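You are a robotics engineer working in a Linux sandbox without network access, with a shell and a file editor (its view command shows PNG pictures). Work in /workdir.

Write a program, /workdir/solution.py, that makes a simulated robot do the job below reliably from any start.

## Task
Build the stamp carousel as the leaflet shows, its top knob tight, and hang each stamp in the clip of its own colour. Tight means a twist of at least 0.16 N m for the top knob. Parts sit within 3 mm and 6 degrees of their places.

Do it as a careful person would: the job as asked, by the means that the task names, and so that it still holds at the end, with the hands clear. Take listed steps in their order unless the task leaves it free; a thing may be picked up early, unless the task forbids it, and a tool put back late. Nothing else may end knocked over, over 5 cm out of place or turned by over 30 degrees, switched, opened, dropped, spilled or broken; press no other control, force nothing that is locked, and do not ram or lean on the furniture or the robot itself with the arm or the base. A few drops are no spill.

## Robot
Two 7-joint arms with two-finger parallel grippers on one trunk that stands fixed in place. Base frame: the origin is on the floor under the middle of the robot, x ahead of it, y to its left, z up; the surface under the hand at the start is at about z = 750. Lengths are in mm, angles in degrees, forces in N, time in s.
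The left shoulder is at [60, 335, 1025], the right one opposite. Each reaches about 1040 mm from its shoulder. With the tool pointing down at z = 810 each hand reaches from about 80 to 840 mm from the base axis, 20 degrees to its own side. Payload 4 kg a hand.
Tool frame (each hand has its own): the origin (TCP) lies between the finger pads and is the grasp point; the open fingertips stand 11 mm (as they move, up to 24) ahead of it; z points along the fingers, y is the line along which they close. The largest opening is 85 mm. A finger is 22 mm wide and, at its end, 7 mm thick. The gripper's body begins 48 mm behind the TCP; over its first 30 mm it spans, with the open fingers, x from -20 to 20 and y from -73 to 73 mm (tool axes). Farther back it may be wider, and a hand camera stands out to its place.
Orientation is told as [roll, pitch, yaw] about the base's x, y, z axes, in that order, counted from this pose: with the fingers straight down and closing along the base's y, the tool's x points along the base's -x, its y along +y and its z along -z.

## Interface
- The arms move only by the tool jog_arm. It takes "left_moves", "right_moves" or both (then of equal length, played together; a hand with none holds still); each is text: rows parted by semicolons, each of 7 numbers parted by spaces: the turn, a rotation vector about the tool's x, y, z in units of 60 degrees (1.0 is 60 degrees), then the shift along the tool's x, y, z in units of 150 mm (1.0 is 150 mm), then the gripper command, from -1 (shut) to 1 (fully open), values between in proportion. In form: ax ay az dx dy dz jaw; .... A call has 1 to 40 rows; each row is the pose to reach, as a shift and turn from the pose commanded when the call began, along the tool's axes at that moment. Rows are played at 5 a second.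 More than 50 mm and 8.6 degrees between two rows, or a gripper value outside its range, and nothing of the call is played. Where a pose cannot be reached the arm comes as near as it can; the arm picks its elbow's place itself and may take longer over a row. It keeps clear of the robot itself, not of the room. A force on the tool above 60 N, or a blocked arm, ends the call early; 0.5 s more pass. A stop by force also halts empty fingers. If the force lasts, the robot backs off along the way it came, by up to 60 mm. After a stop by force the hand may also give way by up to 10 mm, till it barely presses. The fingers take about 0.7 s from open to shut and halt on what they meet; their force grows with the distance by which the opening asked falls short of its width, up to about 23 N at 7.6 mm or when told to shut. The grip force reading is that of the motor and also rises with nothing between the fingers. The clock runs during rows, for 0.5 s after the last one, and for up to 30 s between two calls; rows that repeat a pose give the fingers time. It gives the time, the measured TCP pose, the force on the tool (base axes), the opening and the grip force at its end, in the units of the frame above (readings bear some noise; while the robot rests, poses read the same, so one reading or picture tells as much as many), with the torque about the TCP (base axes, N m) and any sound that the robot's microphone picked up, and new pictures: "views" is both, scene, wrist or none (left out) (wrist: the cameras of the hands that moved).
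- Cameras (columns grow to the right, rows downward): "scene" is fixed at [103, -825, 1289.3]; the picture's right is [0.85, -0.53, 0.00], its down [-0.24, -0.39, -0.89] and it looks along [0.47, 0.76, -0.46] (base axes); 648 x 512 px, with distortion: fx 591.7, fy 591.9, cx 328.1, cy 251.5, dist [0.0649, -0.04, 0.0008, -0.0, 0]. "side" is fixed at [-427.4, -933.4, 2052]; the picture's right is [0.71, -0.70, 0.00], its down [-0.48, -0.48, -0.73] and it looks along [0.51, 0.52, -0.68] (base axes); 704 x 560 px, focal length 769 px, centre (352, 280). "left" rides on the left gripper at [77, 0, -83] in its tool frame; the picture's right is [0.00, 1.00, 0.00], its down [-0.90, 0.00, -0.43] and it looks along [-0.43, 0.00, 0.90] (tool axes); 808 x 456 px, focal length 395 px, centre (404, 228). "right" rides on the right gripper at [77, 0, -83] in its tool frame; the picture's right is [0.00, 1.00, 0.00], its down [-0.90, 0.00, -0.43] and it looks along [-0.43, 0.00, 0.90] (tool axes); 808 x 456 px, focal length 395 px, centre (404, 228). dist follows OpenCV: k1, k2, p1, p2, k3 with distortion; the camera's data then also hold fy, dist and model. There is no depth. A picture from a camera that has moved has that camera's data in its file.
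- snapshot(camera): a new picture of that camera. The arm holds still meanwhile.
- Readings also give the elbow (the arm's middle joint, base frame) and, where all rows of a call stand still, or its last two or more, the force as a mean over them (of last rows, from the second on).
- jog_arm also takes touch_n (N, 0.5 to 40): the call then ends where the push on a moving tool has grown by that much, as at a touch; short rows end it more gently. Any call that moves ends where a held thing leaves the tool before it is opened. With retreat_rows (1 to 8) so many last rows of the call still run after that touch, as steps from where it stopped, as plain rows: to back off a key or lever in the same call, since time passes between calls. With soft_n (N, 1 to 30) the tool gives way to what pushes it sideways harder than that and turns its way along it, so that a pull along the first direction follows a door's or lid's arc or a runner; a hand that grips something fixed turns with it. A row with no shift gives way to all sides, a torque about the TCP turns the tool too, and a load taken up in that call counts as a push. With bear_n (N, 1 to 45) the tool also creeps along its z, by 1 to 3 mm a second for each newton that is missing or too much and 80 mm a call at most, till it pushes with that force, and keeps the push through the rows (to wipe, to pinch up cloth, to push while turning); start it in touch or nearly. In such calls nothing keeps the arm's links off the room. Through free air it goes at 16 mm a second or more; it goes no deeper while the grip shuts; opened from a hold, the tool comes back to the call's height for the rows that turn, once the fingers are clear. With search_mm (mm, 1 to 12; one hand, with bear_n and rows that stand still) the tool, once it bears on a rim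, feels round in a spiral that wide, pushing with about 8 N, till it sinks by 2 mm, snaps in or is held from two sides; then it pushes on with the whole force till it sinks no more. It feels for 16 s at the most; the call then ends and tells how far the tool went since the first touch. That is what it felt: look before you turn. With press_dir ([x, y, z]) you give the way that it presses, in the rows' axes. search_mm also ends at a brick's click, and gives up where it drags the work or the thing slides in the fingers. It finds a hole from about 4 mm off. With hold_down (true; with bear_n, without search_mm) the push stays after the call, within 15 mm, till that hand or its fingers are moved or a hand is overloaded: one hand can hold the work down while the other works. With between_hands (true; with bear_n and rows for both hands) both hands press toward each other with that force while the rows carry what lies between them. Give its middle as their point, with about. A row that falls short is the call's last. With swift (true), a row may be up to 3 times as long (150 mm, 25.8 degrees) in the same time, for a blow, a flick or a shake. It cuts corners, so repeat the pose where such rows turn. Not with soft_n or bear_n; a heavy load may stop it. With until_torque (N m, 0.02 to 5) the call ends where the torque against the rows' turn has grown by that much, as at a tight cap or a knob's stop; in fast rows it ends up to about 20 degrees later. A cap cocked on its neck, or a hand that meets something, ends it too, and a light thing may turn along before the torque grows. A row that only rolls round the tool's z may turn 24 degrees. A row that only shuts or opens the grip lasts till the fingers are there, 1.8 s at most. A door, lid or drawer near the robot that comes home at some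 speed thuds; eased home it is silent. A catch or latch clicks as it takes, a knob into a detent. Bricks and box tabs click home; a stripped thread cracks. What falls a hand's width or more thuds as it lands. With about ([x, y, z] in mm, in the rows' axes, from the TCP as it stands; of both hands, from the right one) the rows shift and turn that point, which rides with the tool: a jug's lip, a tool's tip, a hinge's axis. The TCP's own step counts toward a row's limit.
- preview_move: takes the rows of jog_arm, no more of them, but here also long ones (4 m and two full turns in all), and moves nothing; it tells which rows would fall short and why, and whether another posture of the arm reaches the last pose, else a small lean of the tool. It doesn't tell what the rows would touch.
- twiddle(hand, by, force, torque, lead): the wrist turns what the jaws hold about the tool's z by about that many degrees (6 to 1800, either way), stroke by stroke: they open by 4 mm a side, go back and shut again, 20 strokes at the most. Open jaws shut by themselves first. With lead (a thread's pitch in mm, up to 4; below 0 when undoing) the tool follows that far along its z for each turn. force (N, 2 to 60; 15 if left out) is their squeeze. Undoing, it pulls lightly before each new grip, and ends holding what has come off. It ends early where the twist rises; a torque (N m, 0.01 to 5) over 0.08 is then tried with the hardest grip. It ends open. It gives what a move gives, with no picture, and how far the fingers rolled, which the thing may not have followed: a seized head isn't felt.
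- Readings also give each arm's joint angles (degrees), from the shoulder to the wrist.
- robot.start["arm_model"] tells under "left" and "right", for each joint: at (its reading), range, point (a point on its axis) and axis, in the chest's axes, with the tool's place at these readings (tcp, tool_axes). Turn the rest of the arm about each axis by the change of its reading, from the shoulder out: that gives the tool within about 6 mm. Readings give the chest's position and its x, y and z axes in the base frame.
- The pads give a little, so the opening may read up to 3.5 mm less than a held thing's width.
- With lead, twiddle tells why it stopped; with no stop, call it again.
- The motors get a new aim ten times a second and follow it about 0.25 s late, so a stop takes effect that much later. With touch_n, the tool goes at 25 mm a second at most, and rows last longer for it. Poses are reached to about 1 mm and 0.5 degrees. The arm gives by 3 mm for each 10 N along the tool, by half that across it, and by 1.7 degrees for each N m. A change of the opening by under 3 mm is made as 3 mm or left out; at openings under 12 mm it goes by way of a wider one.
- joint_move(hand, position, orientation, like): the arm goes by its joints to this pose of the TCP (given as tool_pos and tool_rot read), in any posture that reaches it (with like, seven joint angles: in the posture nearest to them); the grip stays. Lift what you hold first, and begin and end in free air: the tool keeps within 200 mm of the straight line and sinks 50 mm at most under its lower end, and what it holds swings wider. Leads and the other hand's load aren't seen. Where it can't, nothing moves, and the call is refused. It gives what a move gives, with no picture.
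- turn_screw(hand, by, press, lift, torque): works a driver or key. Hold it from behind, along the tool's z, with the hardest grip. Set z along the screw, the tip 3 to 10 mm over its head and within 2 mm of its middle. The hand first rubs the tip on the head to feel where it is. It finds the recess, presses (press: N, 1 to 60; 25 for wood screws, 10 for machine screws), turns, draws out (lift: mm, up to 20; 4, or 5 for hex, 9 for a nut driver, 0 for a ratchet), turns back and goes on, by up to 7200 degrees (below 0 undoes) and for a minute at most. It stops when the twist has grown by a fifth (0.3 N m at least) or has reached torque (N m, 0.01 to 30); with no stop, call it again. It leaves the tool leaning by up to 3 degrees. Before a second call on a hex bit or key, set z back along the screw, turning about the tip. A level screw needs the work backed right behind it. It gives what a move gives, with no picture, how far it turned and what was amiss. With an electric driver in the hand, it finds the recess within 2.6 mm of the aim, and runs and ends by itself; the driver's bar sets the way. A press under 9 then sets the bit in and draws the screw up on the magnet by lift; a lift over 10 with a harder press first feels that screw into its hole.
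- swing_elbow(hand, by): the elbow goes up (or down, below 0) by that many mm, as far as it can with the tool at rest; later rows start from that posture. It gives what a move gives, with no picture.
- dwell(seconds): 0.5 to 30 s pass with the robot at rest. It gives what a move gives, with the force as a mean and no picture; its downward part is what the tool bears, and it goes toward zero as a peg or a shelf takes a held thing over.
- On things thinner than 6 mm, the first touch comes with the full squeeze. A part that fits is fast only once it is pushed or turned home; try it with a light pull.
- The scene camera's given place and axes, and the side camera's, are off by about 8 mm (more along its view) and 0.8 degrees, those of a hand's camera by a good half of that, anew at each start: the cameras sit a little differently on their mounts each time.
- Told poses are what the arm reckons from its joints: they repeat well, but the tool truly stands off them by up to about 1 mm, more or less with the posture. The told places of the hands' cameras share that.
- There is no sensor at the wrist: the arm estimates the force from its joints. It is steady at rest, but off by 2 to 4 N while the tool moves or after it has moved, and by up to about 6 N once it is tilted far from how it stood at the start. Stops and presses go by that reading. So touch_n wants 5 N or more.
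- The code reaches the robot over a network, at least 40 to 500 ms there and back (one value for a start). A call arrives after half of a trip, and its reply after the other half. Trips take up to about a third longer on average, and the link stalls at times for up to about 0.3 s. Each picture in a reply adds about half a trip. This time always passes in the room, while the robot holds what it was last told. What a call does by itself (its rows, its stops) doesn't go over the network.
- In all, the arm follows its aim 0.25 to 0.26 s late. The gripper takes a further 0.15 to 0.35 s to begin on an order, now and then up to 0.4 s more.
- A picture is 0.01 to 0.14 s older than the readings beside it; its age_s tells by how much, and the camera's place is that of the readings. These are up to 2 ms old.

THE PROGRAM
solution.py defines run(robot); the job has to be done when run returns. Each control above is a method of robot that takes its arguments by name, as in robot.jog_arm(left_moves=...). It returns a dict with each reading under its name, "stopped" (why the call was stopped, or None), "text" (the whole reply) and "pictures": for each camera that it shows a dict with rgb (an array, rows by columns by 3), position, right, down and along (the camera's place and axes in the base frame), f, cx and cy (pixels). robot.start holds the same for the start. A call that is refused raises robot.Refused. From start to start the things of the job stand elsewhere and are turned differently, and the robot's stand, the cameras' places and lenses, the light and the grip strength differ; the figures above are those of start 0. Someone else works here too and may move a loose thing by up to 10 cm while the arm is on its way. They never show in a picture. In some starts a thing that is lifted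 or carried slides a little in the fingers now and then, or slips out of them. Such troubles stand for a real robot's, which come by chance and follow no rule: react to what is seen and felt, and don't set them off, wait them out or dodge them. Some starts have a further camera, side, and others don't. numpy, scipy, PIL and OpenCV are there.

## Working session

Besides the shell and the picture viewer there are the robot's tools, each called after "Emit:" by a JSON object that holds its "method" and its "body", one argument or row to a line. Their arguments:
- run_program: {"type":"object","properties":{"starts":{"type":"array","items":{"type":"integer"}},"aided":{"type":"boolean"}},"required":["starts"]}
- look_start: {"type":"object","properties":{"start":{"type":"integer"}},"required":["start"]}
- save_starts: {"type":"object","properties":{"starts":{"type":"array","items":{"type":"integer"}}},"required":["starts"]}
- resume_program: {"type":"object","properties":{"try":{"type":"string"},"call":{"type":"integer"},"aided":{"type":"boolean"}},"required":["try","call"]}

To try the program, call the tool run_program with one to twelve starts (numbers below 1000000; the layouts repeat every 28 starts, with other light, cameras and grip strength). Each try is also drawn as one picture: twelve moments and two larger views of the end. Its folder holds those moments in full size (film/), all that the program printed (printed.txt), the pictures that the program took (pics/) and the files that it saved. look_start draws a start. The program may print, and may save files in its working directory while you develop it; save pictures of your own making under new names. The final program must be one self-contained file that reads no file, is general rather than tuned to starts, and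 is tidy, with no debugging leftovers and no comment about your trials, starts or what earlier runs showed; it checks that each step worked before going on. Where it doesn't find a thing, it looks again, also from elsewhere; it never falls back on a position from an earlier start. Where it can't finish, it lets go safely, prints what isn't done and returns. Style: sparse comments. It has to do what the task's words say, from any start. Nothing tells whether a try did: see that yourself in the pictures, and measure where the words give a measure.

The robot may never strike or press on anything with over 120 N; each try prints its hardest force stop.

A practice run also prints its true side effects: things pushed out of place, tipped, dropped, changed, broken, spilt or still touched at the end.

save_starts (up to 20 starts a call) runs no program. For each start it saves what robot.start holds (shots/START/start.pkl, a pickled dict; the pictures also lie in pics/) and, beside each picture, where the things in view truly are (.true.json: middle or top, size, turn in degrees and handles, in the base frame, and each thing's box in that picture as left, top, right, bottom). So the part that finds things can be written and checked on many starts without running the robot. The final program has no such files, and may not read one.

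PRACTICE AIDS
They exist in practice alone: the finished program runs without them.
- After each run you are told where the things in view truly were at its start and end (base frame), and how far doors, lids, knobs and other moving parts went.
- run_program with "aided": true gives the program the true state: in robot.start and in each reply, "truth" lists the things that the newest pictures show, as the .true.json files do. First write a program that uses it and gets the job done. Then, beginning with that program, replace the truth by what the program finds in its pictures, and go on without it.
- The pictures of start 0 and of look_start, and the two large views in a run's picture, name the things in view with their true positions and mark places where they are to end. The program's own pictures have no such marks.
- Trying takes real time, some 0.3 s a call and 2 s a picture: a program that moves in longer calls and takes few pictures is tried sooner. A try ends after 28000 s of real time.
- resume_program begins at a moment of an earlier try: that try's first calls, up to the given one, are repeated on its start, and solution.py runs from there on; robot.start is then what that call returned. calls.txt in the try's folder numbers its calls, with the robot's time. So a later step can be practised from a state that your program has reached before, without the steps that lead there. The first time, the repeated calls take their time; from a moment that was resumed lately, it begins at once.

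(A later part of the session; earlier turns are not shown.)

```bash
cd /workdir && cat src/a_base.py src/b_shape.py src/c_chain.py
```

```text
"""Builds the stamp carousel and hangs the eight stamps in their clips."""
import itertools
import math

import cv2
import numpy as np
from scipy.spatial.transform import Rotation

UP = np.array([0.0, 0.0, 1.0])
DOWN = np.diag([-1.0, 1.0, -1.0])
TABLE = 750.0
BOARD = 8.0


class Trouble(Exception):
    """A step could not be done."""


class Mishap(Trouble):
    """Something went wrong that another try may mend."""


def unit(v):
    v = np.asarray(v, float)
    return v / np.maximum(np.linalg.norm(v, axis=-1, keepdims=True), 1e-9)


def cross(a, b):
    return a[..., [1, 2, 0]] * b[..., [2, 0, 1]] - a[..., [2, 0, 1]] * b[..., [1, 2, 0]]


def grid(*axes):
    return np.stack(np.meshgrid(*axes, indexing="ij"), -1).reshape(-1, len(axes))


def turn(vector):
    """Rotation matrix of a rotation vector in degrees."""
    return cv2.Rodrigues(np.radians(np.asarray(vector, float)))[0]


def turn_of(R):
    return Rotation.from_matrix(R).as_rotvec(degrees=True)


def yawed(angle):
    return turn(UP * angle)


def heading(v):
    return math.degrees(math.atan2(v[1], v[0]))


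def toward(angle):
    return yawed(angle)[:, 0]


def wrap(angle, period=360.0):
    return (angle + period / 2) % period - period / 2


def lean(R):
    return math.degrees(math.acos(np.clip(R[2, 2], -1, 1)))


def across(v):
    return math.hypot(v[0], v[1])


def shortest_turn(a, b):
    axis = cross(a, b)
    return turn(unit(axis) * math.degrees(math.atan2(np.linalg.norm(axis), a @ b)))


class Pose:
    def __init__(self, p=(0, 0, 0), R=np.eye(3)):
        self.p, self.R = np.array(p, float), np.array(R, float)

    def __matmul__(self, other):
        return Pose(self.p + self.R @ other.p, self.R @ other.R)

    def __call__(self, points):
        return self.p + np.asarray(points, float) @ self.R.T

    def __add__(self, shift):
        return Pose(self.p + shift, self.R)

    def local(self, points):
        return (points - self.p) @ self.R

    def inverse(self):
        return Pose(-self.p @ self.R, self.R.T)

    def nudged(self, x):
        return Pose(self.p + x[:3], turn(x[3:6]) @ self.R)

    def offset(self, other):
        return np.r_[other.p - self.p, turn_of(other.R @ self.R.T)]

    def path(self, other, step=45.0, swing=8.0):
        x = self.offset(other)
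        n = max(1, math.ceil(max(np.linalg.norm(x[:3]) / step, np.linalg.norm(x[3:]) / swing)))
        return [self.nudged(x * k / n) for k in range(1, n + 1)]


def spun(pose, angle):
    return Pose(pose.p, pose.R @ yawed(angle))


def stood_up(pose, place):
    return Pose(place, shortest_turn(pose.R[:, 2], UP) @ pose.R)


def backed(tool, distance):
    return tool + -distance * tool.R[:, 2]


def hand_down(camera_side, tilt=0.0):
    """Tool axes with the camera toward that heading; a tilt raises the camera."""
    return yawed(camera_side + 180) @ turn([0, tilt, 0]) @ DOWN


class Lathe:
    """A turned solid; with mouth, a sector round the heading 'facing' is cut away."""

    def __init__(self, profile, paint, at=(0, 0), mouth=0.0, facing=0.0, sides=32):
        self.paint, self.at, self.mouth, self.axes = paint, np.array([*at, 0.0]), mouth, yawed(facing)
        profile = np.array(profile, float)
        a = np.radians(facing + np.linspace(mouth, 360 - mouth, sides + 1))
        r, z = profile.T
        self.grid = self.at + np.stack([np.outer(np.cos(a), r), np.outer(np.sin(a), r), np.tile(z, (len(a), 1))], -1)
        self.low, self.high, self.wide = z.min() - 3, z.max() + 3, r.max() + 3
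        section = np.zeros((int((self.high - self.low) * 5) + 1, int(self.wide * 5) + 1), np.uint8)
        cv2.fillPoly(section, [np.rint((profile - [0, self.low]) * 5).astype(np.int32)], 1)
        outer, inner = (cv2.distanceTransform(m, cv2.DIST_L2, 5) for m in (1 - section, section))
        self.table = (outer - inner + section) / 5

    def gap(self, points):
        x, y, z = np.moveaxis((points - self.at) @ self.axes, -1, 0)
        r = np.hypot(x, y)
        rc, zc = np.minimum(r, self.wide), np.clip(z, self.low, self.high)
        d = self.table[((zc - self.low) * 5).astype(int), (rc * 5).astype(int)] + np.hypot(r - rc, z - zc)
        if self.mouth:
            a = math.radians(self.mouth)
            d = np.maximum(d, x * math.sin(a) - abs(y) * math.cos(a))
        return d


class Box:
    mouth = 0.0

    def __init__(self, hx, hy, bottom, top, paint, at=(0, 0)):
        self.paint = paint
        self.centre, self.half = np.array([*at, (bottom + top) / 2]), np.array([hx, hy, (top - bottom) / 2])
        corners = (1, -1), (1, 1), (-1, 1), (-1, -1), (1, -1)
        self.grid = self.centre + self.half * np.array([[[0, 0, -1], [x, y, -1], [x, y, 1], [0, 0, 1]] for x, y in corners])

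    def gap(self, points):
        return box_gap(points, self.centre, self.half)


def box_gap(points, centre, half):
    q = abs(points - centre) - half
    return np.linalg.norm(np.maximum(q, 0), axis=-1) + np.minimum(q.max(-1), 0)


class Shape:
    """Edges for fitting to pictures and surface points for colours and clearances."""

    def __init__(self, *solids, pitch=2.5):
        self.solids = solids
        edges, skin = [], []

        def edge(a, b, n1, n2):
            length = np.linalg.norm(b - a)
            if length > 1e-6 and n1 @ n2 < 0.99999:
                n = max(1, round(length / pitch))
                for t in (np.arange(n) + 0.5) / n:
                    edges.append([*(a + (b - a) * t), *((b - a) / length), *n1, *n2, length / n / pitch])

        for index, solid in enumerate(solids):
            G = solid.grid
            N = unit(cross(G[1:, 1:] - G[:-1, :-1], G[:-1, 1:] - G[1:, :-1]))
            hollow = np.allclose(G[0, 0], G[0, -1])
            for i, j in np.ndindex(N.shape[:2]):
                if j or hollow:
                    edge(G[i, j], G[i + 1, j], N[i, j - 1], N[i, j])
                if i or not solid.mouth:
                    edge(G[i, j], G[i, j + 1], N[i - 1, j], N[i, j])
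                (a, b), (c, d) = G[i:i + 2, j:j + 2]
                along = int(np.linalg.norm(b - a) / pitch) + 1
                for t in (np.arange(along) + 0.5) / along:
                    e, f = a + (b - a) * t, c + (d - c) * t
                    n = int(np.linalg.norm(f - e) / pitch) + 1
                    skin += [[*(e + (f - e) * (k + 0.5) / n), *N[i, j], index] for k in range(n)]
            for j in range(N.shape[1] if solid.mouth else 0):
                edge(G[0, j], G[0, j + 1], N[0, j], unit(G[0, 0] - G[1, 0]))
                edge(G[-1, j], G[-1, j + 1], N[-1, j], unit(G[-1, 0] - G[-2, 0]))
        edges, skin = np.array(edges), np.array(skin)
        edges = edges[self.gap(edges[:, :3]) > -0.4]
        self.points, self.tangents, self.face1, self.face2 = (edges[:, k:k + 3] for k in (0, 3, 6, 9))
        self.length, self.sharp = edges[:, 12], (self.face1 * self.face2).sum(1) < 0.8
        skin = skin[self.gap(skin[:, :3] + skin[:, 3:6]) > 0.3]
        skin = skin[np.unique(np.c_[skin[:, :3] // pitch, np.rint(skin[:, 3:6])], axis=0, return_index=True)[1]]
        self.skin, self.normals = skin[:, :3], skin[:, 3:6]
        self.paints = np.array([solid.paint for solid in solids])[skin[:, 6].astype(int)]
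        self.cloud = np.vstack([self.skin, self.points[self.sharp]])
        self.height = max(solid.grid[..., 2].max() for solid in solids)
        self.centre = UP * self.height / 2
        self.radius = np.linalg.norm(self.cloud - self.centre, axis=1).max()

    def gap(self, points):
        return np.min([solid.gap(points) for solid in self.solids], 0)

    def hides(self, points, eye):
        """Which points lie behind this shape; all in its own frame."""
        ray, to_centre = unit(eye - points), self.centre - points
        middle = (ray * to_centre).sum(1)
        chord = np.sqrt(np.maximum(self.radius ** 2 + middle ** 2 - (to_centre ** 2).sum(1), 0))
        t, end = np.maximum(middle - chord, 1.5), middle + chord
        hidden = np.zeros(len(points), bool)
        live = np.flatnonzero(t < end)
        while len(live):
            steps = t[live, None] + [0, 2, 4]
            gap = self.gap(points[live, None] + ray[live, None] * steps[..., None])
            hidden[live] = gap.min(1) < -0.35
            t[live] += 4 + np.maximum(gap[:, 2], 2)
            live = live[~hidden[live] & (t[live] < end[live])]
        return hidden

    def outline(self, eye):
        """The edge points seen from there, and their weights."""
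        ray = eye - self.points
        a, b = (self.face1 * ray).sum(1) > 0, (self.face2 * ray).sum(1) > 0
        i = np.flatnonzero((a != b) | (self.sharp & a & b))
        i = i[~self.hides(self.points[i], eye)]
        return i, self.length[i] * np.where(a[i] != b[i], 1, 0.45)


HUB, SLEEVE, FOOT_TOP, SPINDLE_TOP = 17.0, 52.0, 18.0, 167.5


def wheel_shape(reach):
    solids = [Lathe([(4.25, 0), (14, 0), (14, HUB), (4.25, HUB), (4.25, 0)], "black")]
    for k in range(4):
        way, half = toward(90 * k)[:2], (reach - 26) / 2
        solids.append(Box(*((5, half) if k % 2 else (half, 5)), 0, 5, "black", way * reach / 2))
        solids.append(Lathe([(8, 0), (14, 0), (14, 5), (8, 5), (8, 0)], str(k), way * reach, 45, 90 * k, 20))
    shape = Shape(*solids)
    shape.reach, shape.bands = reach, [(12.5, 14, 5.5)]
    return shape


def stamp_shape(hx, hy, block, neck, head, radius, height):
    handle = [(0, block), (6.4, block), (5, block + 2.7), (5, neck), (radius, head), (radius, height - 3.8),
              (radius - 0.6, height - 1.2), (radius - 2.1, height), (0, height)]
    shape = Shape(Box(hx - 1, hy - 1.1, 0, 3, "rubber"), Box(hx, hy, 3, block, "wood"), Lathe(handle, "0"))
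    shape.head, shape.bands = head, [((head + height - 3.8) / 2, radius, 6)]
    shape.seat = neck + (head - neck) * 3 / (radius - 5)
    return shape


FOOT = Shape(Lathe([(0, 0), (59.7, 0), (59.7, 8), (58.5, 9.3), (9, 16), (0, 16)], "enamel", sides=72),
             Lathe([(0, 14), (3.75, 14), (3.75, SPINDLE_TOP - 2.5), (2.7, SPINDLE_TOP), (0, SPINDLE_TOP)], "steel", sides=24))
TUBE = Shape(Lathe([(4.2, 0), (9, 0), (9, SLEEVE), (4.2, SLEEVE), (4.2, 0)], "steel"))
KNOB = Shape(Lathe([(0, 10), (4, 10), (4, 0), (9, 0), (9, 13), (14.7, 16.5), (14.7, 26), (8, 28.2), (0, 29)], "0"))
PLANK = Shape(Box(135, 105, 0, BOARD, "wood"), pitch=8)
LARGE_WHEEL, SMALL_WHEEL = wheel_shape(64), wheel_shape(40)
LARGE_STAMP = stamp_shape(23.2, 10.2, 15.8, 38, 45.5, 12.5, 60)
SMALL_STAMP = stamp_shape(12.2, 12.2, 10.4, 29.5, 36, 11.3, 50.5)
# Where the pads may close on a part: height on its axis, radius there, and how far the fingertips reach past.
TUBE.bands, KNOB.bands, FOOT.bands = [(SLEEVE - 10, 9, 5)], [(21.3, 14.7, 6), (5, 9, 4.5)], [(SPINDLE_TOP - 24, 3.75, 10)]


def fingertip(opening):
    """How far the fingertips stand ahead of the TCP."""
    return math.sqrt(57.5 ** 2 - (min(opening, 85) / 2 - 5.5) ** 2) - 33


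def hand_boxes(opening):
    """Centres and half sizes of the boxes that hold the hand, in the tool frame."""
    y, tip = opening / 2, fingertip(opening)
    finger = [(-11, 11, y, y + 7.8, tip - 37.5, tip), (-7.5, 7.5, y + 4, y + 13, tip - 45, tip - 7),
              (-17.5, 17.5, y + 2, y + 28, tip - 58, tip - 36), (-17.5, 17.5, 12, max(y + 40, 68), -90, tip - 55)]
    body = [(-20, 20, -42, 42, -100, -48), (-38, 38, -38, 38, -170, -98), (-46, 46, -46, 46, -330, -140),
            (-54, -30, -25, 25, -118, -83), (62, 100, -15, 15, -114, -81), (30, 75, -15, 15, -125, -98),
            (35, 85, -47, 47, -168, -137)]
    boxes = np.array(finger + [(a, b, -d, -c, e, f) for a, b, c, d, e, f in finger] + body, float)
    return (boxes[:, ::2] + boxes[:, 1::2]) / 2, (boxes[:, 1::2] - boxes[:, ::2]) / 2


class Chain:
    """Kinematics of one arm."""

    def __init__(self, model, chest):
        self.zero = np.array(model["at"], float)
        self.low, self.high = np.array(model["range"], float).T
        self.axes = unit(np.array(model["axis"]) @ chest.R.T)
        self.points = chest(model["point"])
        self.tool = chest @ Pose(model["tcp"], np.array(model["tool_axes"]).T)
        self.skew = np.array([cross(np.eye(3), a) for a in self.axes])
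        self.skew2 = self.skew @ self.skew
        self.shoulder, self.wrist = self.points[1], self.tool.local(self.points[5])

    def forward(self, q):
        """Tool pose, Jacobian and joint places."""
        a = np.radians(q - self.zero)[:, None, None]
        turns = np.eye(3) + np.sin(a) * self.skew + (1 - np.cos(a)) * self.skew2
        shifts = self.points - (turns @ self.points[..., None])[..., 0]
        R, t = np.empty((8, 3, 3)), np.zeros((8, 3))
        R[0] = np.eye(3)
        for k in range(7):
            t[k + 1] = t[k] + R[k] @ shifts[k]
            R[k + 1] = R[k] @ turns[k]
        axes = (R[:7] @ self.axes[..., None])[..., 0]
        joints = (R[:7] @ self.points[..., None])[..., 0] + t[:7]
        tool = Pose(t[7], R[7]) @ self.tool
        return tool, np.vstack([cross(axes, tool.p - joints).T * math.pi / 180, axes.T]), joints

    def follow(self, q, goal):
        """Least-motion inverse kinematics, as the robot does it for rows."""
        q = q.copy()
        for _ in range(6):
            tool, J, _ = self.forward(q)
            error = np.r_[goal.p - tool.p, np.degrees(cv2.Rodrigues(goal.R @ tool.R.T)[0][:, 0])]
            if abs(error).max() < 0.2:
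                return q
            step = J.T @ np.linalg.solve(J @ J.T + 1e-4 * np.eye(6), error)
            q += step
        return None

    def margin(self, q):
        """Degrees left to the nearest joint stop or singular posture."""
        return min((q - self.low).min(), (self.high - q).min(), q[3] - 10, abs(q[5]) - 8)

    def postures(self, goal, swivels):
        """Joint angles that reach the pose, for each swivel and either bend of the wrist."""
        wrist, found = goal(self.wrist), []
        for swivel in swivels:
            q = np.array([0, 35, swivel, 90, 0, 0, 0.0])
            for _ in range(14):
                tool, J, joints = self.forward(q)
                error = wrist - joints[5]
                if abs(error).max() < 0.5:
                    break
                K = cross(J[3:].T, joints[5] - joints)[[0, 1, 3]].T * math.pi / 180
                step = K.T @ np.linalg.solve(K @ K.T + 1e-3 * np.eye(3), error)
                q[[0, 1, 3]] += step * min(1, 35 / abs(step).max())
            else:
                continue
            z, aim, roll, pitch = tool.R[:, 2], goal.R[:, 2], J[3:, 4], J[3:, 5]
            way = cross(pitch, z)
            q[4] = math.degrees(math.atan2(cross(roll, way) @ aim, way @ aim))
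            q[5] = math.degrees(math.acos(np.clip(z @ aim, -1, 1)))
            tool, J, _ = self.forward(q)
            q[6] = turn_of(goal.R @ tool.R.T) @ J[3:, 6]
            for option in (wrap(q), wrap(q * [1, 1, 1, 1, 1, -1, 1] + [0, 0, 0, 0, 180, 0, 180])):
                if self.margin(option) > 2:
                    found.append(option)
        return found
```

```bash
cd /workdir && cat src/d_view.py src/e_find.py
```

```text
LENS = Pose((77, 0, -82.7), Rotation.from_euler("xyz", [-25.48, 0, 90], degrees=True).as_matrix())

CORNERS = grid((-1, 1), (-1, 1), (-1, 1))
# Hue and its spread, least and most saturation, least and most brightness against the table's grey.
PAINTS = {
    "red": (1, 7, 0.42, 2, 0.35, 9), "yellow": (45, 5, 0.56, 2, 0.35, 9), "green": (131, 14, 0.3, 2, 0.25, 9),
    "blue": (224, 10, 0.34, 2, 0.3, 9), "pink": (337, 9, 0.24, 0.7, 0.5, 9), "orange": (23, 5, 0.55, 2, 0.7, 9),
    "teal": (179, 12, 0.32, 2, 0.35, 9), "purple": (270, 13, 0.28, 2, 0.35, 9), "brass": (40, 7, 0.55, 2, 0.2, 9),
    "wood": (29, 8, 0.2, 0.66, 0.2, 9), "black": (0, 999, -1, 0.3, -1, 0.7), "table": (0, 999, -1, 0.1, 0.45, 1.6),
    "cloth": (50, 30, 0.06, 0.22, 1.0, 9),
}


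class Camera:
    """How a hand's camera truly sits on its mount, and its colour cast."""

    def __init__(self):
        self.error, self.grey = np.zeros(6), np.full(3, 120, np.float32)


class View:
    def __init__(self, picture, camera, opening):
        u, _, vt = np.linalg.svd(np.array([picture["right"], picture["down"], picture["along"]]).T)
        self.told = Pose(picture["position"], u @ vt)
        self.tool = self.told @ LENS.inverse()
        self.camera, self.opening, self.rgb = camera, opening, np.asarray(picture["rgb"])
        self.focal, self.middle = picture["f"], np.array([picture["cx"], picture["cy"]]) - 0.5
        self.size = np.array(self.rgb.shape[1::-1])
        self.image = cv2.GaussianBlur(self.rgb.astype(np.float32), (0, 0), 0.6)
        self.maps = {}
        self.remount()

    def remount(self):
        self.eye = self.told @ Pose().nudged(self.camera.error)
        self.free = np.ones(self.rgb.shape[:2], np.uint8)
        for centre, half in list(zip(*hand_boxes(self.opening)))[:8]:
            corners = self.pixels(self.tool(centre + (half + 0.8) * CORNERS))
            cv2.fillConvexPoly(self.free, cv2.convexHull(np.rint(corners).astype(np.int32)), 0)

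    def pixels(self, points):
        q = self.eye.local(points)
        return q[..., :2] / np.maximum(q[..., 2:], 1) * self.focal + self.middle

    def shows(self, points):
        """Which points lie in the picture and not behind the fingers."""
        uv = self.pixels(points)
        inside = ((uv > 3) & (uv < self.size - 4)).all(-1)
        seen = inside & (self.pick(self.free, uv) > 0)
        near = inside & ~seen & (self.tool.local(points)[..., 2] < 30)
        if near.any():
            eye = self.tool.local(self.eye.p)
            ray = 1 / (self.tool.local(points[near]) - eye + 1e-6)[:, None]
            centre, half = (b[:8] for b in hand_boxes(self.opening))
            a, b = (centre - half - 0.6 - eye) * ray, (centre + half + 0.6 - eye) * ray
            enter, leave = np.minimum(a, b).max(-1), np.maximum(a, b).min(-1)
            seen[near] = ~((enter < leave) & (enter > 0) & (enter < 1)).any(1)
        return seen

    def pick(self, image, uv):
        u, v = np.moveaxis(np.clip(np.rint(uv), 0, self.size - 1).astype(int), -1, 0)
        return image[v, u]

    def normals(self, points, tangents):
        uv = self.pixels(points)
        return uv, unit(self.pixels(points + tangents * 0.5) - uv)[:, ::-1] * [1, -1]

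    def edges(self, points, tangents, reach):
        """For each model edge point: the picture's edge nearby, its normal and its strength."""
        uv, normal = self.normals(points, tangents)
        k = np.arange(-reach - 2, reach + 3)
        side = normal[:, None, None, ::-1] * [-1, 1] * np.array([[-1], [0], [1.0]])
        at = (uv[:, None, None] + normal[:, None, None] * k[:, None, None] + side).astype(np.float32)
        line = cv2.remap(self.image, at.reshape(len(uv), -1, 2), None, cv2.INTER_LINEAR, borderMode=cv2.BORDER_REPLICATE)
        line = line.reshape(len(uv), len(k), 3, 3).mean(2)
        step = line[:, 2:] - line[:, :-2]
        step += 0.7 * (step - step.mean(-1, keepdims=True))
        step = np.linalg.norm(step, axis=-1) / (line.mean((1, 2))[:, None] + 25)
        a, b, c, k = step[:, :-2], step[:, 1:-1], step[:, 2:], k[2:-2]
        merit = np.where((b >= a) & (b > c), np.sqrt(b) * np.exp(-0.5 * (k / (0.8 * reach)) ** 2), 0)
        rows, j = np.arange(len(uv)), merit.argmax(1)
        a, b, c = a[rows, j], b[rows, j], c[rows, j]
        off = np.clip(k[j] + (a - c) / np.minimum(2 * (a - 2 * b + c), -1e-6), -reach - 1, reach + 1)
        return uv + normal * off[:, None], normal, np.clip((b - 0.05) / 0.25, 0, 1) * (merit[rows, j] > 0)

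    def contrast(self, uv, normal):
        """Strength, 0 to 1, of edges with that normal at or next to those pixels."""
        if "edges" not in self.maps:
            light = cv2.GaussianBlur(self.image.mean(-1), (0, 0), 2) + 25
            image = self.image + 0.7 * (self.image - self.image.mean(-1, keepdims=True))
            gx, gy = (cv2.Sobel(image, -1, *d, scale=0.25) for d in ((1, 0), (0, 1)))
            xx, xy, yy = (np.einsum("ijk,ijk->ij", a, b) / light ** 2 for a, b in ((gx, gx), (gx, gy), (gy, gy)))
            ways = [toward(22.5 * k)[:2].tolist() for k in range(8)]
            steps = [np.sqrt(np.maximum(c * c * xx + 2 * c * s * xy + s * s * yy, 0)) for c, s in ways]
            maps = [np.clip((steps[k] - 1.3 * steps[k - 4] - 0.04) * 1000, 0, 255).astype(np.uint8) for k in range(8)]
            self.maps["edges"] = np.dstack([m // 2 + cv2.dilate(m, np.ones((3, 3))) // 2 for m in maps])
        way = np.rint(np.arctan2(normal[:, 1], normal[:, 0]) * 8 / math.pi).astype(int) % 8
        u, v = np.moveaxis(np.clip(np.rint(uv), 0, self.size - 1).astype(int), -1, 0)
        return self.maps["edges"][v, u, way] / np.float32(255)

    def paint(self, name):
        """How like that paint each pixel is, 0 to 1."""
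        if "hsv" not in self.maps:
            self.maps["hsv"] = cv2.cvtColor(self.image / self.camera.grey, cv2.COLOR_RGB2HSV)
        if name not in self.maps:
            hue, saturation, value = np.moveaxis(self.maps["hsv"], -1, 0)
            tone, spread, pale, deep, dark, bright = PAINTS[name]
            like = np.exp(-0.5 * (wrap(hue - tone) / spread) ** 2)
            for inside in (saturation - pale, deep - saturation, 0.4 * (value - dark), 0.4 * (bright - value)):
                like *= np.clip(inside / 0.1 + 0.5, 0, 1)
            self.maps[name] = (like * 255).astype(np.uint8)
        return self.maps[name]


class Part:
    def __init__(self, name, shape, colours=(), pose=None):
        self.name, self.shape, self.colours, self.pose = name, shape, colours, pose
        self.mounted, self.label = False, 0.0

    @property
    def centre(self):
        return self.pose(self.shape.centre)

    def cloud(self):
        return self.pose(self.shape.cloud)

    def at(self, pose):
        return Part(self.name, self.shape, self.colours, pose)


def unhidden(points, view, others):
    seen = view.shows(points)
    for other in others:
        if seen.any():
            seen[seen] = ~other.shape.hides(other.pose.local(points[seen]), other.pose.local(view.eye.p))
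    return seen


def in_front(part, view, others):
    """The other parts that may cover this one in the view."""
    ray = unit(part.centre - view.eye.p)
    return [other for other in others if other is not part and other.name != part.name
            and np.linalg.norm(cross(other.centre - view.eye.p, ray)) < other.shape.radius + part.shape.radius]


def outline(part, view, others=()):
    i, weight = part.shape.outline(part.pose.local(view.eye.p))
    seen = unhidden(part.pose(part.shape.points[i]), view, in_front(part, view, others))
    return part.shape.points[i[seen]], part.shape.tangents[i[seen]], weight[seen]


def pad_edges(opening):
    tip, inner, outer = fingertip(opening) - 0.7, opening / 2 - 0.25, opening / 2 + 7.6
    ends = np.array([[(9.5, inner, tip), (9.5, outer, tip)], [(9.5, outer, tip), (9.8, outer + 0.1, tip - 7.4)],
                     [(9.5, inner, tip), (-9.5, inner, tip)], [(-9.5, inner, tip), (-11.1, inner + 0.5, tip - 36.8)]])
    a, b = np.vstack([ends, ends * [1, -1, 1]]).transpose(1, 0, 2)
    t = np.linspace(0.12, 0.88, 12)[:, None, None]
    return (a + (b - a) * t).reshape(-1, 3), np.tile(unit(b - a), (12, 1))


class Prior:
    """What is known of a part's pose: spreads in mm and degrees along some axes, about one of its points."""

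    def __init__(self, part, spread, axes=np.eye(3), pivot=None):
        self.part, self.pose = part, part.pose
        self.pivot = part.shape.centre if pivot is None else pivot
        self.weight = np.kron(np.eye(2), axes.T) / np.array(spread, float)[:, None]

    def error(self):
        now = self.part.pose
        return self.weight @ np.r_[now(self.pivot) - self.pose(self.pivot), turn_of(now.R @ self.pose.R.T)]

    def move(self, x):
        R = turn(x[3:]) @ self.part.pose.R
        self.part.pose = Pose(self.part.pose(self.pivot) + x[:3] - R @ self.pivot, R)


def fit(priors, views, reaches=(4, 3, 2), others=(), calibrate=False):
    """Moves the parts, and if asked the cameras' mounts, till their outlines lie on the pictures' edges."""
    cameras = list({view.camera: 0 for view in views}) if calibrate else []
    size = 6 * (len(priors) + len(cameras))
    mount_weight = np.diag([1 / 5.0] * 3 + [1 / 0.4] * 3)
    for reach in reaches:
        matches = []
        for view in views:
            for k, prior in enumerate(priors):
                part = prior.part
                if (abs(view.pixels(part.centre) - view.middle) < view.size / 2 + 3 * part.shape.radius).all():
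                    points, tangents, weight = outline(part, view, others)
                    if len(points) > 5:
                        uv, normal, strength = view.edges(part.pose(points), tangents @ part.pose.R.T, reach)
                        matches.append((view, k, points, uv, normal, weight * strength ** 2))
            if calibrate and view.opening > 80:
                points, tangents = pad_edges(view.opening)
                uv, normal, strength = view.edges(view.tool(points), tangents @ view.tool.R.T, reach)
                matches.append((view, None, view.tool(points), uv, normal, 0.3 * strength ** 2))
        for _ in range(4):
            H, g = np.zeros((size, size)), np.zeros(size)
            for view, k, points, uv, normal, weight in matches:
                X = points if k is None else priors[k].part.pose(points)
                q = view.eye.local(X)
                miss = ((view.pixels(X) - uv) * normal).sum(1)
                slope = np.c_[normal, -(normal * q[:, :2]).sum(1) / q[:, 2]] * view.focal / q[:, 2:]
                J = np.zeros((len(X), size))
                if k is not None:
                    push, lever = slope @ view.eye.R.T, X - priors[k].part.pose(priors[k].pivot)
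                    J[:, 6 * k:6 * k + 6] = np.c_[push, np.radians(cross(lever, push))]
                if calibrate:
                    c = 6 * (len(priors) + cameras.index(view.camera))
                    J[:, c:c + 6] = -np.c_[slope, np.radians(cross(q, slope))]
                weight = weight / (1 + (miss / (0.3 * reach)) ** 2)
                H += J.T @ (J * weight[:, None])
                g += J.T @ (miss * weight)
            known = [(p.weight, p.error()) for p in priors] + [(mount_weight, mount_weight @ c.error) for c in cameras]
            for k, (W, error) in enumerate(known):
                H[6 * k:6 * k + 6, 6 * k:6 * k + 6] += W.T @ W
                g[6 * k:6 * k + 6] += W.T @ error
            step = -np.linalg.solve(H, g).reshape(-1, 6)
            for prior, x in zip(priors, step):
                prior.move(x)
            for camera, x in zip(cameras, step[len(priors):]):
                camera.error = camera.error + x
            for view in views if calibrate else ():
                view.remount()


def calibrate_on_pads(views):
    """The open fingers tell where the camera sits on the hand."""
    first, steps = views[0], np.arange(-18, 18.1, 1.2)
    points, tangents = pad_edges(first.opening)
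    points, shifts = first.tool(points), grid(steps, steps, steps)
    normal = first.normals(points, tangents @ first.tool.R.T)[1]
    uv = first.pixels(points - (shifts @ first.eye.R.T)[:, None])
    score = sum(view.contrast(uv, normal).mean(1) for view in views)
    first.camera.error = first.camera.error + np.r_[shifts[score.argmax()], 0, 0, 0]
    for view in views:
        view.remount()
    fit([], views, (5, 3, 2), calibrate=True)


class Plan:
    """Pictures laid flat on a level plane over the table, 2 mm a cell."""

    corner, cell, cells = np.array([100.0, -720.0]), 2.0, (390, 700)

    def __init__(self, views):
        self.views = views

    def layers(self, images, height):
        ends = np.float32([[0, 0], [9, 0], [9, 9], [0, 9]])
        for view, image in zip(self.views, images):
            below = (view.eye.p[:2] - self.corner) / self.cell + ends
            pixels = view.eye.local(np.c_[self.corner + self.cell * below, np.full(4, height)])
            frame = np.array([[view.focal, 0, view.middle[0]], [0, view.focal, view.middle[1]], [0, 0, 1]])
            H = np.linalg.lstsq(np.c_[below[:, ::-1], np.ones(4)], pixels @ frame.T, rcond=None)[0].T
            flat, seen = (cv2.warpPerspective(m, H, self.cells[::-1], flags=cv2.INTER_LINEAR | cv2.WARP_INVERSE_MAP)
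                          for m in (image, view.free))
            depth = np.add.outer(H[2, 1] * np.arange(self.cells[0]), H[2, 0] * np.arange(self.cells[1])) + H[2, 2]
            yield flat.astype(np.float32), (seen * (depth > 40) * np.clip((620 - depth) / 250, 0, 1)).astype(np.float32)

    def vote(self, layers):
        total, count = 0, 0.35
        for flat, seen in layers:
            total, count = total + flat * seen, count + seen
        return total / count

    def paint(self, name, height):
        return self.vote(self.layers([view.paint(name) for view in self.views], height)) / 255

    def brightness(self, height):
        return self.layers([view.image[..., 1] for view in self.views], height)

    def dark_spots(self, height, radius, ring):
        """High where a dark disc has a brighter ring all round it."""
        n = round(ring / self.cell)
        kernel = (abs(np.hypot(*np.mgrid[-n:n + 1, -n:n + 1]) - ring / self.cell) < 0.5).astype(np.uint8)
        layers = []
        for flat, seen in self.brightness(height):
            middle = cv2.GaussianBlur(flat, (0, 0), radius / self.cell / 2)
            like = np.clip(1 - (middle + 8) / (cv2.erode(flat, kernel) + 8), 0, 0.6)
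            layers.append((like, cv2.erode(seen, kernel)))
        return self.vote(layers)

    def blur(self, image, width):
        return cv2.GaussianBlur(image, (0, 0), width / self.cell)

    def index(self, points):
        cell = np.clip(np.rint((points[..., :2] - self.corner) / self.cell), 0, np.array(self.cells) - 1).astype(int)
        return cell[..., 0], cell[..., 1]

    def places(self):
        return self.corner + self.cell * np.moveaxis(np.indices(self.cells), 0, -1)

    def peaks(self, stack, count, apart, least):
        """The best cells of a stack of maps: value, layer and place."""
        stack, places, found = np.array(stack), self.places(), []
        best, layer = stack.max(0), stack.argmax(0)
        for _ in range(count):
            i = np.unravel_index(best.argmax(), best.shape)
            if best[i] < least:
                break
            found.append((best[i], layer[i], places[i]))
            best[np.linalg.norm(places - places[i], axis=-1) < apart] = -9
        return found


def balance_colours(views):
    spots = grid(np.arange(300, 640, 6.0), np.arange(-420, 420, 6.0), [TABLE])
    colours = np.vstack([view.pick(view.image, view.pixels(spots[view.shows(spots)])) for view in views]) + 1
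    tint, grey = colours / colours.mean(1, keepdims=True), np.ones(3)
    for spread in (0.16, 0.08, 0.04):
        plain = (abs(tint - grey).max(1) < spread) & (colours.mean(1) > 50)
        grey = np.median(tint[plain], 0)
    views[0].camera.grey = (grey * np.median(colours[plain])).astype(np.float32)
    for view in views:
        view.maps = {key: m for key, m in view.maps.items() if key == "edges"}


def best_views(point, views, count):
    seen = [view for view in views if view.shows(point + 12 * CORNERS).mean() > 0.6]
    return sorted(seen, key=lambda view: np.linalg.norm(view.eye.p - point))[:count]


def paint_groups(part):
    names = {str(k): colour for k, colour in enumerate(part.colours)} | {"wood": "wood", "black": "black"}
    groups = [(colour, np.flatnonzero(part.shape.paints == key)) for key, colour in names.items()]
    return [(colour, i) for colour, i in groups if len(i)]


def likeness(part, view, others=()):
    """How well the view bears out the part's pose, 0 to 1, and how much of the part it can see."""
    points, tangents, weight = outline(part, view, others)
    whole = part.shape.outline(part.pose.local(view.eye.p))[1].sum()
    if weight.sum() < 0.1 * whole:
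        return 0.0, 0.0
    points = part.pose(points)
    uv, normal, strength = view.edges(points, tangents @ part.pose.R.T, 3)
    miss = ((view.pixels(points) - uv) * normal).sum(1) / max(1, 200 / view.eye.local(part.centre)[2])
    scores = [np.average(np.sqrt(strength) * np.exp(-0.5 * miss ** 2), weights=weight)]
    shape, eye, tints = part.shape, part.pose.local(view.eye.p), []
    for colour, i in paint_groups(part):
        i = i[(shape.normals[i] * unit(eye - shape.skin[i])).sum(1) > 0.3]
        i = i[::len(i) // 60 + 1]
        points = part.pose(shape.skin[i])
        points = points[unhidden(points, view, [part] + in_front(part, view, others))]
        if len(points) > 3:
            tints.append((view.pick(view.paint(colour), view.pixels(points)).mean() / 255, 0.3 if colour == "wood" else 1))
    if tints:
        scores.append(np.average([t for t, _ in tints], weights=[w for _, w in tints]))
    return float(np.prod(scores) ** (1 / len(scores))), weight.sum() / whole


def agreement(part, views, others=()):
    score, share = np.array([likeness(part, view, others) for view in views] + [(0, 0.1)]).T
    return score @ share / share.sum()


def rough_scores(part, places, turns, views, edges):
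    """Quick scores of many poses at once, by colours or by edges."""
    shape, total = part.shape, 0
    for view in views:
        eye = np.einsum("nij,ni->nj", turns, view.eye.p - places)
        ray = unit(eye - shape.centre)

        def placed(points):
            return places[:, None] + points @ turns.transpose(0, 2, 1)

        if edges:
            i = np.random.default_rng(0).permutation(len(shape.points))[:700]
            a, b = ray @ shape.face1[i].T, ray @ shape.face2[i].T
            pose, j = np.nonzero(np.where(shape.sharp[i], np.maximum(a, b) > 0, abs(a + b) < 0.25))
            R, i = turns[pose], i[j]
            points = places[pose] + np.einsum("nij,nj->ni", R, shape.points[i])
            uv, normal = view.normals(points, np.einsum("nij,nj->ni", R, shape.tangents[i]))
            like = view.contrast(uv, normal) * view.pick(view.free, uv)
            total += np.bincount(pose, like * shape.length[i], len(places)) / np.bincount(pose, shape.length[i], len(places))
        groups = paint_groups(part)
        for colour, i in groups:
            i = np.random.default_rng(0).permutation(i)[:120 // len(groups)]
            facing = np.clip(ray @ shape.normals[i].T, 0.01, 0.5)
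            like = view.pick(view.paint(colour), view.pixels(placed(shape.skin[i]))) / 255
            total += (like * facing).sum(1) / facing.sum(1) / len(groups)
    return total


def lowest(shape, turns):
    return (turns[:, 2] @ shape.cloud[::3].T).min(1)


def search(part, anchor, spots, turns, views, others, tries=3):
    """Tries the part with its anchor at each spot and in each turn. Gives the best score and pose."""
    flat = (turns[:, 2, 2] > 0.9999).all()
    low = np.tile(lowest(part.shape, turns), len(spots))
    places = (spots[:, None] - turns @ anchor).reshape(-1, 3)
    turns = np.tile(turns, (len(spots), 1, 1))
    keep = np.flatnonzero(abs(places[:, 2] + low - TABLE - 5) < 11)
    if len(keep) > 700:
        keep = keep[np.argsort(-rough_scores(part, places[keep], turns[keep], views[:3], False))[:700]]
    if len(keep):
        keep = keep[np.argsort(-rough_scores(part, places[keep], turns[keep], views[:4], True))]
    tried, results = [], [(0.0, None)]
    for k in keep:
        trial = part.at(Pose(places[k], turns[k]))
        if all(difference(trial, pose) > 4 for pose in tried):
            tried.append(trial.pose)
            tilt = 0.1 if flat else 10
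            fit([Prior(trial, [5, 5, 4, tilt, tilt, 10])], views, (5, 4, 3, 2), others)
            height = trial.cloud()[:, 2].min() - TABLE
            score = agreement(trial, views, others) - 0.03 * max(0, -2 - height)
            results.append((score + 0.04 * (flat and min(abs(height), abs(height - BOARD)) < 2), trial.pose))
            if len(tried) == tries:
                break
    return max(results, key=lambda result: result[0])


def difference(part, pose):
    """How far the part's surface stands out of its shape at another pose."""
    return part.shape.gap(pose.local(part.pose(part.shape.cloud[::9]))).max()


def attitudes(leans, spins, step=12):
    """Turns whose axis leans by those angles, all round, with each of the spins about it."""
    turns = []
    for angle in leans:
        ways = max(1, round(360 * math.sin(math.radians(angle)) / step))
        turns += [turn(angle * toward(360 * k / ways)) @ yawed(spin + 360 * k / ways) for k in range(ways) for spin in spins]
    return np.array(turns)


def around(place, heights, reach=3.0):
    return np.r_[place, 0] + grid((-reach, 0, reach), (-reach, 0, reach), heights)


def stamp_guesses(part, plan):
    shape = part.shape
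    anchor = UP * (shape.head + shape.height) / 2
    half = 180 if shape is LARGE_STAMP else 90
    standing = [attitudes((0,), range(0, half, 6)), attitudes((10, 18), range(0, half, 12), 7)]
    lying = [attitudes((76, 88, 100), range(0, half, 45), 8), attitudes((32, 46, 60, 112, 180), range(0, half, 30), 14)]
    filled = [cv2.morphologyEx(view.paint(part.colours[0]), cv2.MORPH_CLOSE, disc(9)) for view in plan.views]
    peaks = []
    for heights, families in ((np.array([12, 20, 28]), lying), (anchor[2] + np.array([0, 4, 8]), standing)):
        heights = heights + TABLE
        votes = [plan.blur(plan.vote(plan.layers(filled, height)) / 255, 7) for height in heights]
        peaks += [(vote, heights[k], place, families) for vote, k, place in plan.peaks(votes, 3, 20, 0.2)]
    for _, height, place, families in sorted(peaks, key=lambda peak: -peak[0]):
        yield anchor, around(place, height + np.array([-3, 2]), 2.5), families


def disc(radius):
    return cv2.getStructuringElement(cv2.MORPH_ELLIPSE, (2 * radius + 1,) * 2)


def knob_guesses(part, plan):
    heights = TABLE + np.array([8, 15, 22, 30])
    votes = [plan.blur(plan.paint("brass", height), 7) for height in heights]
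    families = [attitudes((0,), (0,)), attitudes((55, 70, 85), (0,), 15), attitudes((15, 165, 180), (0,), 15)]
    for _, k, place in plan.peaks(votes, 4, 30, 0.25):
        yield KNOB.centre, around(place, TABLE + np.array([14.5, 18.5, 22.5])), families


def wheel_guesses(part, plan):
    clips = [np.minimum(plan.blur(plan.paint(colour, TABLE + 12), 7), 0.2) for colour in part.colours]
    headings, votes = np.arange(0, 360, 8), []
    for angle in headings:
        shifts = [np.rint(-part.shape.reach * toward(angle + 90 * k)[:2] / plan.cell).astype(int) for k in range(4)]
        votes.append(sum(np.roll(clip, shift, (0, 1)) for clip, shift in zip(clips, shifts)))
    for _, k, place in plan.peaks(votes, 2, 30, 0.25):
        level = attitudes((0,), headings[k] + np.arange(-8, 9, 4))
        tilted = np.vstack([turn(7 * toward(a)) @ level for a in range(0, 360, 45)])
        steps = np.arange(-7.5, 8, 2.5)
        yield np.zeros(3), np.r_[place, TABLE] + grid(steps, steps, (0, BOARD)), [level, tilted]


def sleeve_guesses(part, plan):
    heights = TABLE + SLEEVE + np.array([0, BOARD])
    for _, k, place in plan.peaks([plan.dark_spots(height, 3, 6.6) for height in heights], 4, 15, 0.15):
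        yield UP * SLEEVE, around(place, heights[k:k + 1], 1.2), [attitudes((0,), (0,)), attitudes((10,), (0,))]
    # A lying sleeve shows a bright streak between darker flanks.
    u, v = np.mgrid[-14:15, -14:15] * plan.cell
    headings, streaks = np.arange(0, 180, 10), []
    light = np.log(plan.vote(plan.brightness(TABLE + 17)) + 10)
    steel = 1 - plan.blur(plan.paint("wood", TABLE + 17), 3)
    for angle in headings:
        c, s, _ = toward(angle)
        strips = [np.exp(-0.5 * ((v * c - u * s - off) / 2) ** 2) * (abs(u * c + v * s) < 22) for off in (-8, 0, 8)]
        left, middle, right = (cv2.filter2D(light, -1, strip / strip.sum()) for strip in strips)
        streaks.append((middle - np.maximum(left, right)) * steel)
    for _, k, place in plan.peaks(streaks, 5, 25, 0.1):
        turns = np.array([yawed(headings[k] + a) @ turn([0, b, 0]) for a in (-7, 0, 7) for b in (81, 90, 99)])
        spots = np.r_[place, 0] + grid(np.arange(-6, 7, 2.0), np.arange(-4, 5, 2.0), TABLE + np.array([9, 13, 17])) @ yawed(headings[k]).T
        yield TUBE.centre, spots, [turns]


def find_foot(views):
    plan = Plan(views)
    layers = []
    for flat, seen in plan.brightness(TABLE + 9):
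        def mean(inner, outer):
            r = np.hypot(*np.mgrid[-38:39, -38:39]) * plan.cell
            kernel = np.float32((r >= inner) & (r < outer))
            share = cv2.filter2D(seen, -1, kernel / kernel.sum())
            return cv2.filter2D(np.log(flat + 10) * seen, -1, kernel / kernel.sum()) / (share + 1e-3), share
        (middle, a), (ring, b) = mean(40, 58), mean(62, 74)
        layers.append((ring - middle, a * b * (np.minimum(a, b) > 0.3)))
    results = [(0.0, None)]
    for _, _, place in plan.peaks([plan.vote(layers)], 4, 60, 0.1):
        foot = Part("foot", FOOT, (), Pose([*place, TABLE]))
        fit([Prior(foot, [8, 8, 1, 0.1, 0.1, 0.1])], views, (8, 5, 3, 2))
        results.append((agreement(foot, views), foot.pose))
    return max(results, key=lambda result: result[0])


def find_boards(views):
    plan = Plan(views)
    wood = np.minimum(plan.paint("wood", TABLE + BOARD), 0.6)
    headings, votes = np.arange(-30, 31, 3), []
    u, v = np.mgrid[-90:91, -90:91] * plan.cell
    for angle in headings:
        c, s, _ = toward(angle)
        kernel = np.float32((abs(u * c + v * s) < 135) & (abs(v * c - u * s) < 105))
        votes.append(cv2.filter2D(wood, -1, kernel / kernel.sum()))
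    return [Part("board", PLANK, (), Pose([*place, TABLE], yawed(headings[k])))
            for _, k, place in plan.peaks(votes, 2, 230, 0.3)]


GUESSES = {LARGE_STAMP: stamp_guesses, SMALL_STAMP: stamp_guesses, KNOB: knob_guesses, TUBE: sleeve_guesses,
           LARGE_WHEEL: wheel_guesses, SMALL_WHEEL: wheel_guesses}


def find(part, views, others, enough=0.62):
    """Looks for a loose part in the views. Gives the best score and pose."""
    best = 0.0, None
    for anchor, spots, families in GUESSES[part.shape](part, Plan(views)):
        spot = spots.mean(0)
        near = best_views(spot, views, 5)
        if not near or any(other.shape.gap(other.pose.local(spot)) < 2 for other in others):
            continue
        for turns in families:
            score, pose = search(part, anchor, spots, turns, near, others)
            if score > best[0] and not overlaps(part.at(pose), others):
                best = score, pose
        if best[0] > enough:
            break
    return best


def overlaps(part, others):
    points = part.cloud()[::3]
    return any((other.shape.gap(other.pose.local(points)) < -1.5).mean() > 0.04
               or np.linalg.norm(other.centre - part.centre) < 12 for other in others
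               if np.linalg.norm(other.centre - part.centre) < other.shape.radius + part.shape.radius)


def read_label(stamp, views, others):
    """Turns a large stamp's pose so that its label is on the -y side."""
    spots = grid(np.arange(-16, 17, 2.0), [10.2], (7.5, 9.5, 11.5))
    for view in views if stamp.shape is LARGE_STAMP else ():
        ray = stamp.pose.local(view.eye.p)
        face = stamp.pose(spots * (1, np.sign(ray[1]), 1))
        face = face[unhidden(face, view, [stamp] + in_front(stamp, view, others))]
        bare = view.pick(view.paint("wood"), view.pixels(face)) / 255
        stamp.label += (200 * ray[1] / (ray @ ray)) ** 3 * (0.45 - bare).sum()
    if stamp.label > 0:
        stamp.pose, stamp.label = spun(stamp.pose, 180), -stamp.label


LARGE_COLOURS, SMALL_COLOURS = ("red", "yellow", "green", "blue"), ("pink", "orange", "teal", "purple")


def kit():
    return ([Part("large wheel", LARGE_WHEEL, LARGE_COLOURS), Part("small wheel", SMALL_WHEEL, SMALL_COLOURS)]
            + [Part(colour + " stamp", LARGE_STAMP, (colour,)) for colour in LARGE_COLOURS]
            + [Part(colour + " stamp", SMALL_STAMP, (colour,)) for colour in SMALL_COLOURS]
            + [Part("knob", KNOB, ("brass",)), Part("first sleeve", TUBE), Part("second sleeve", TUBE)])
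```

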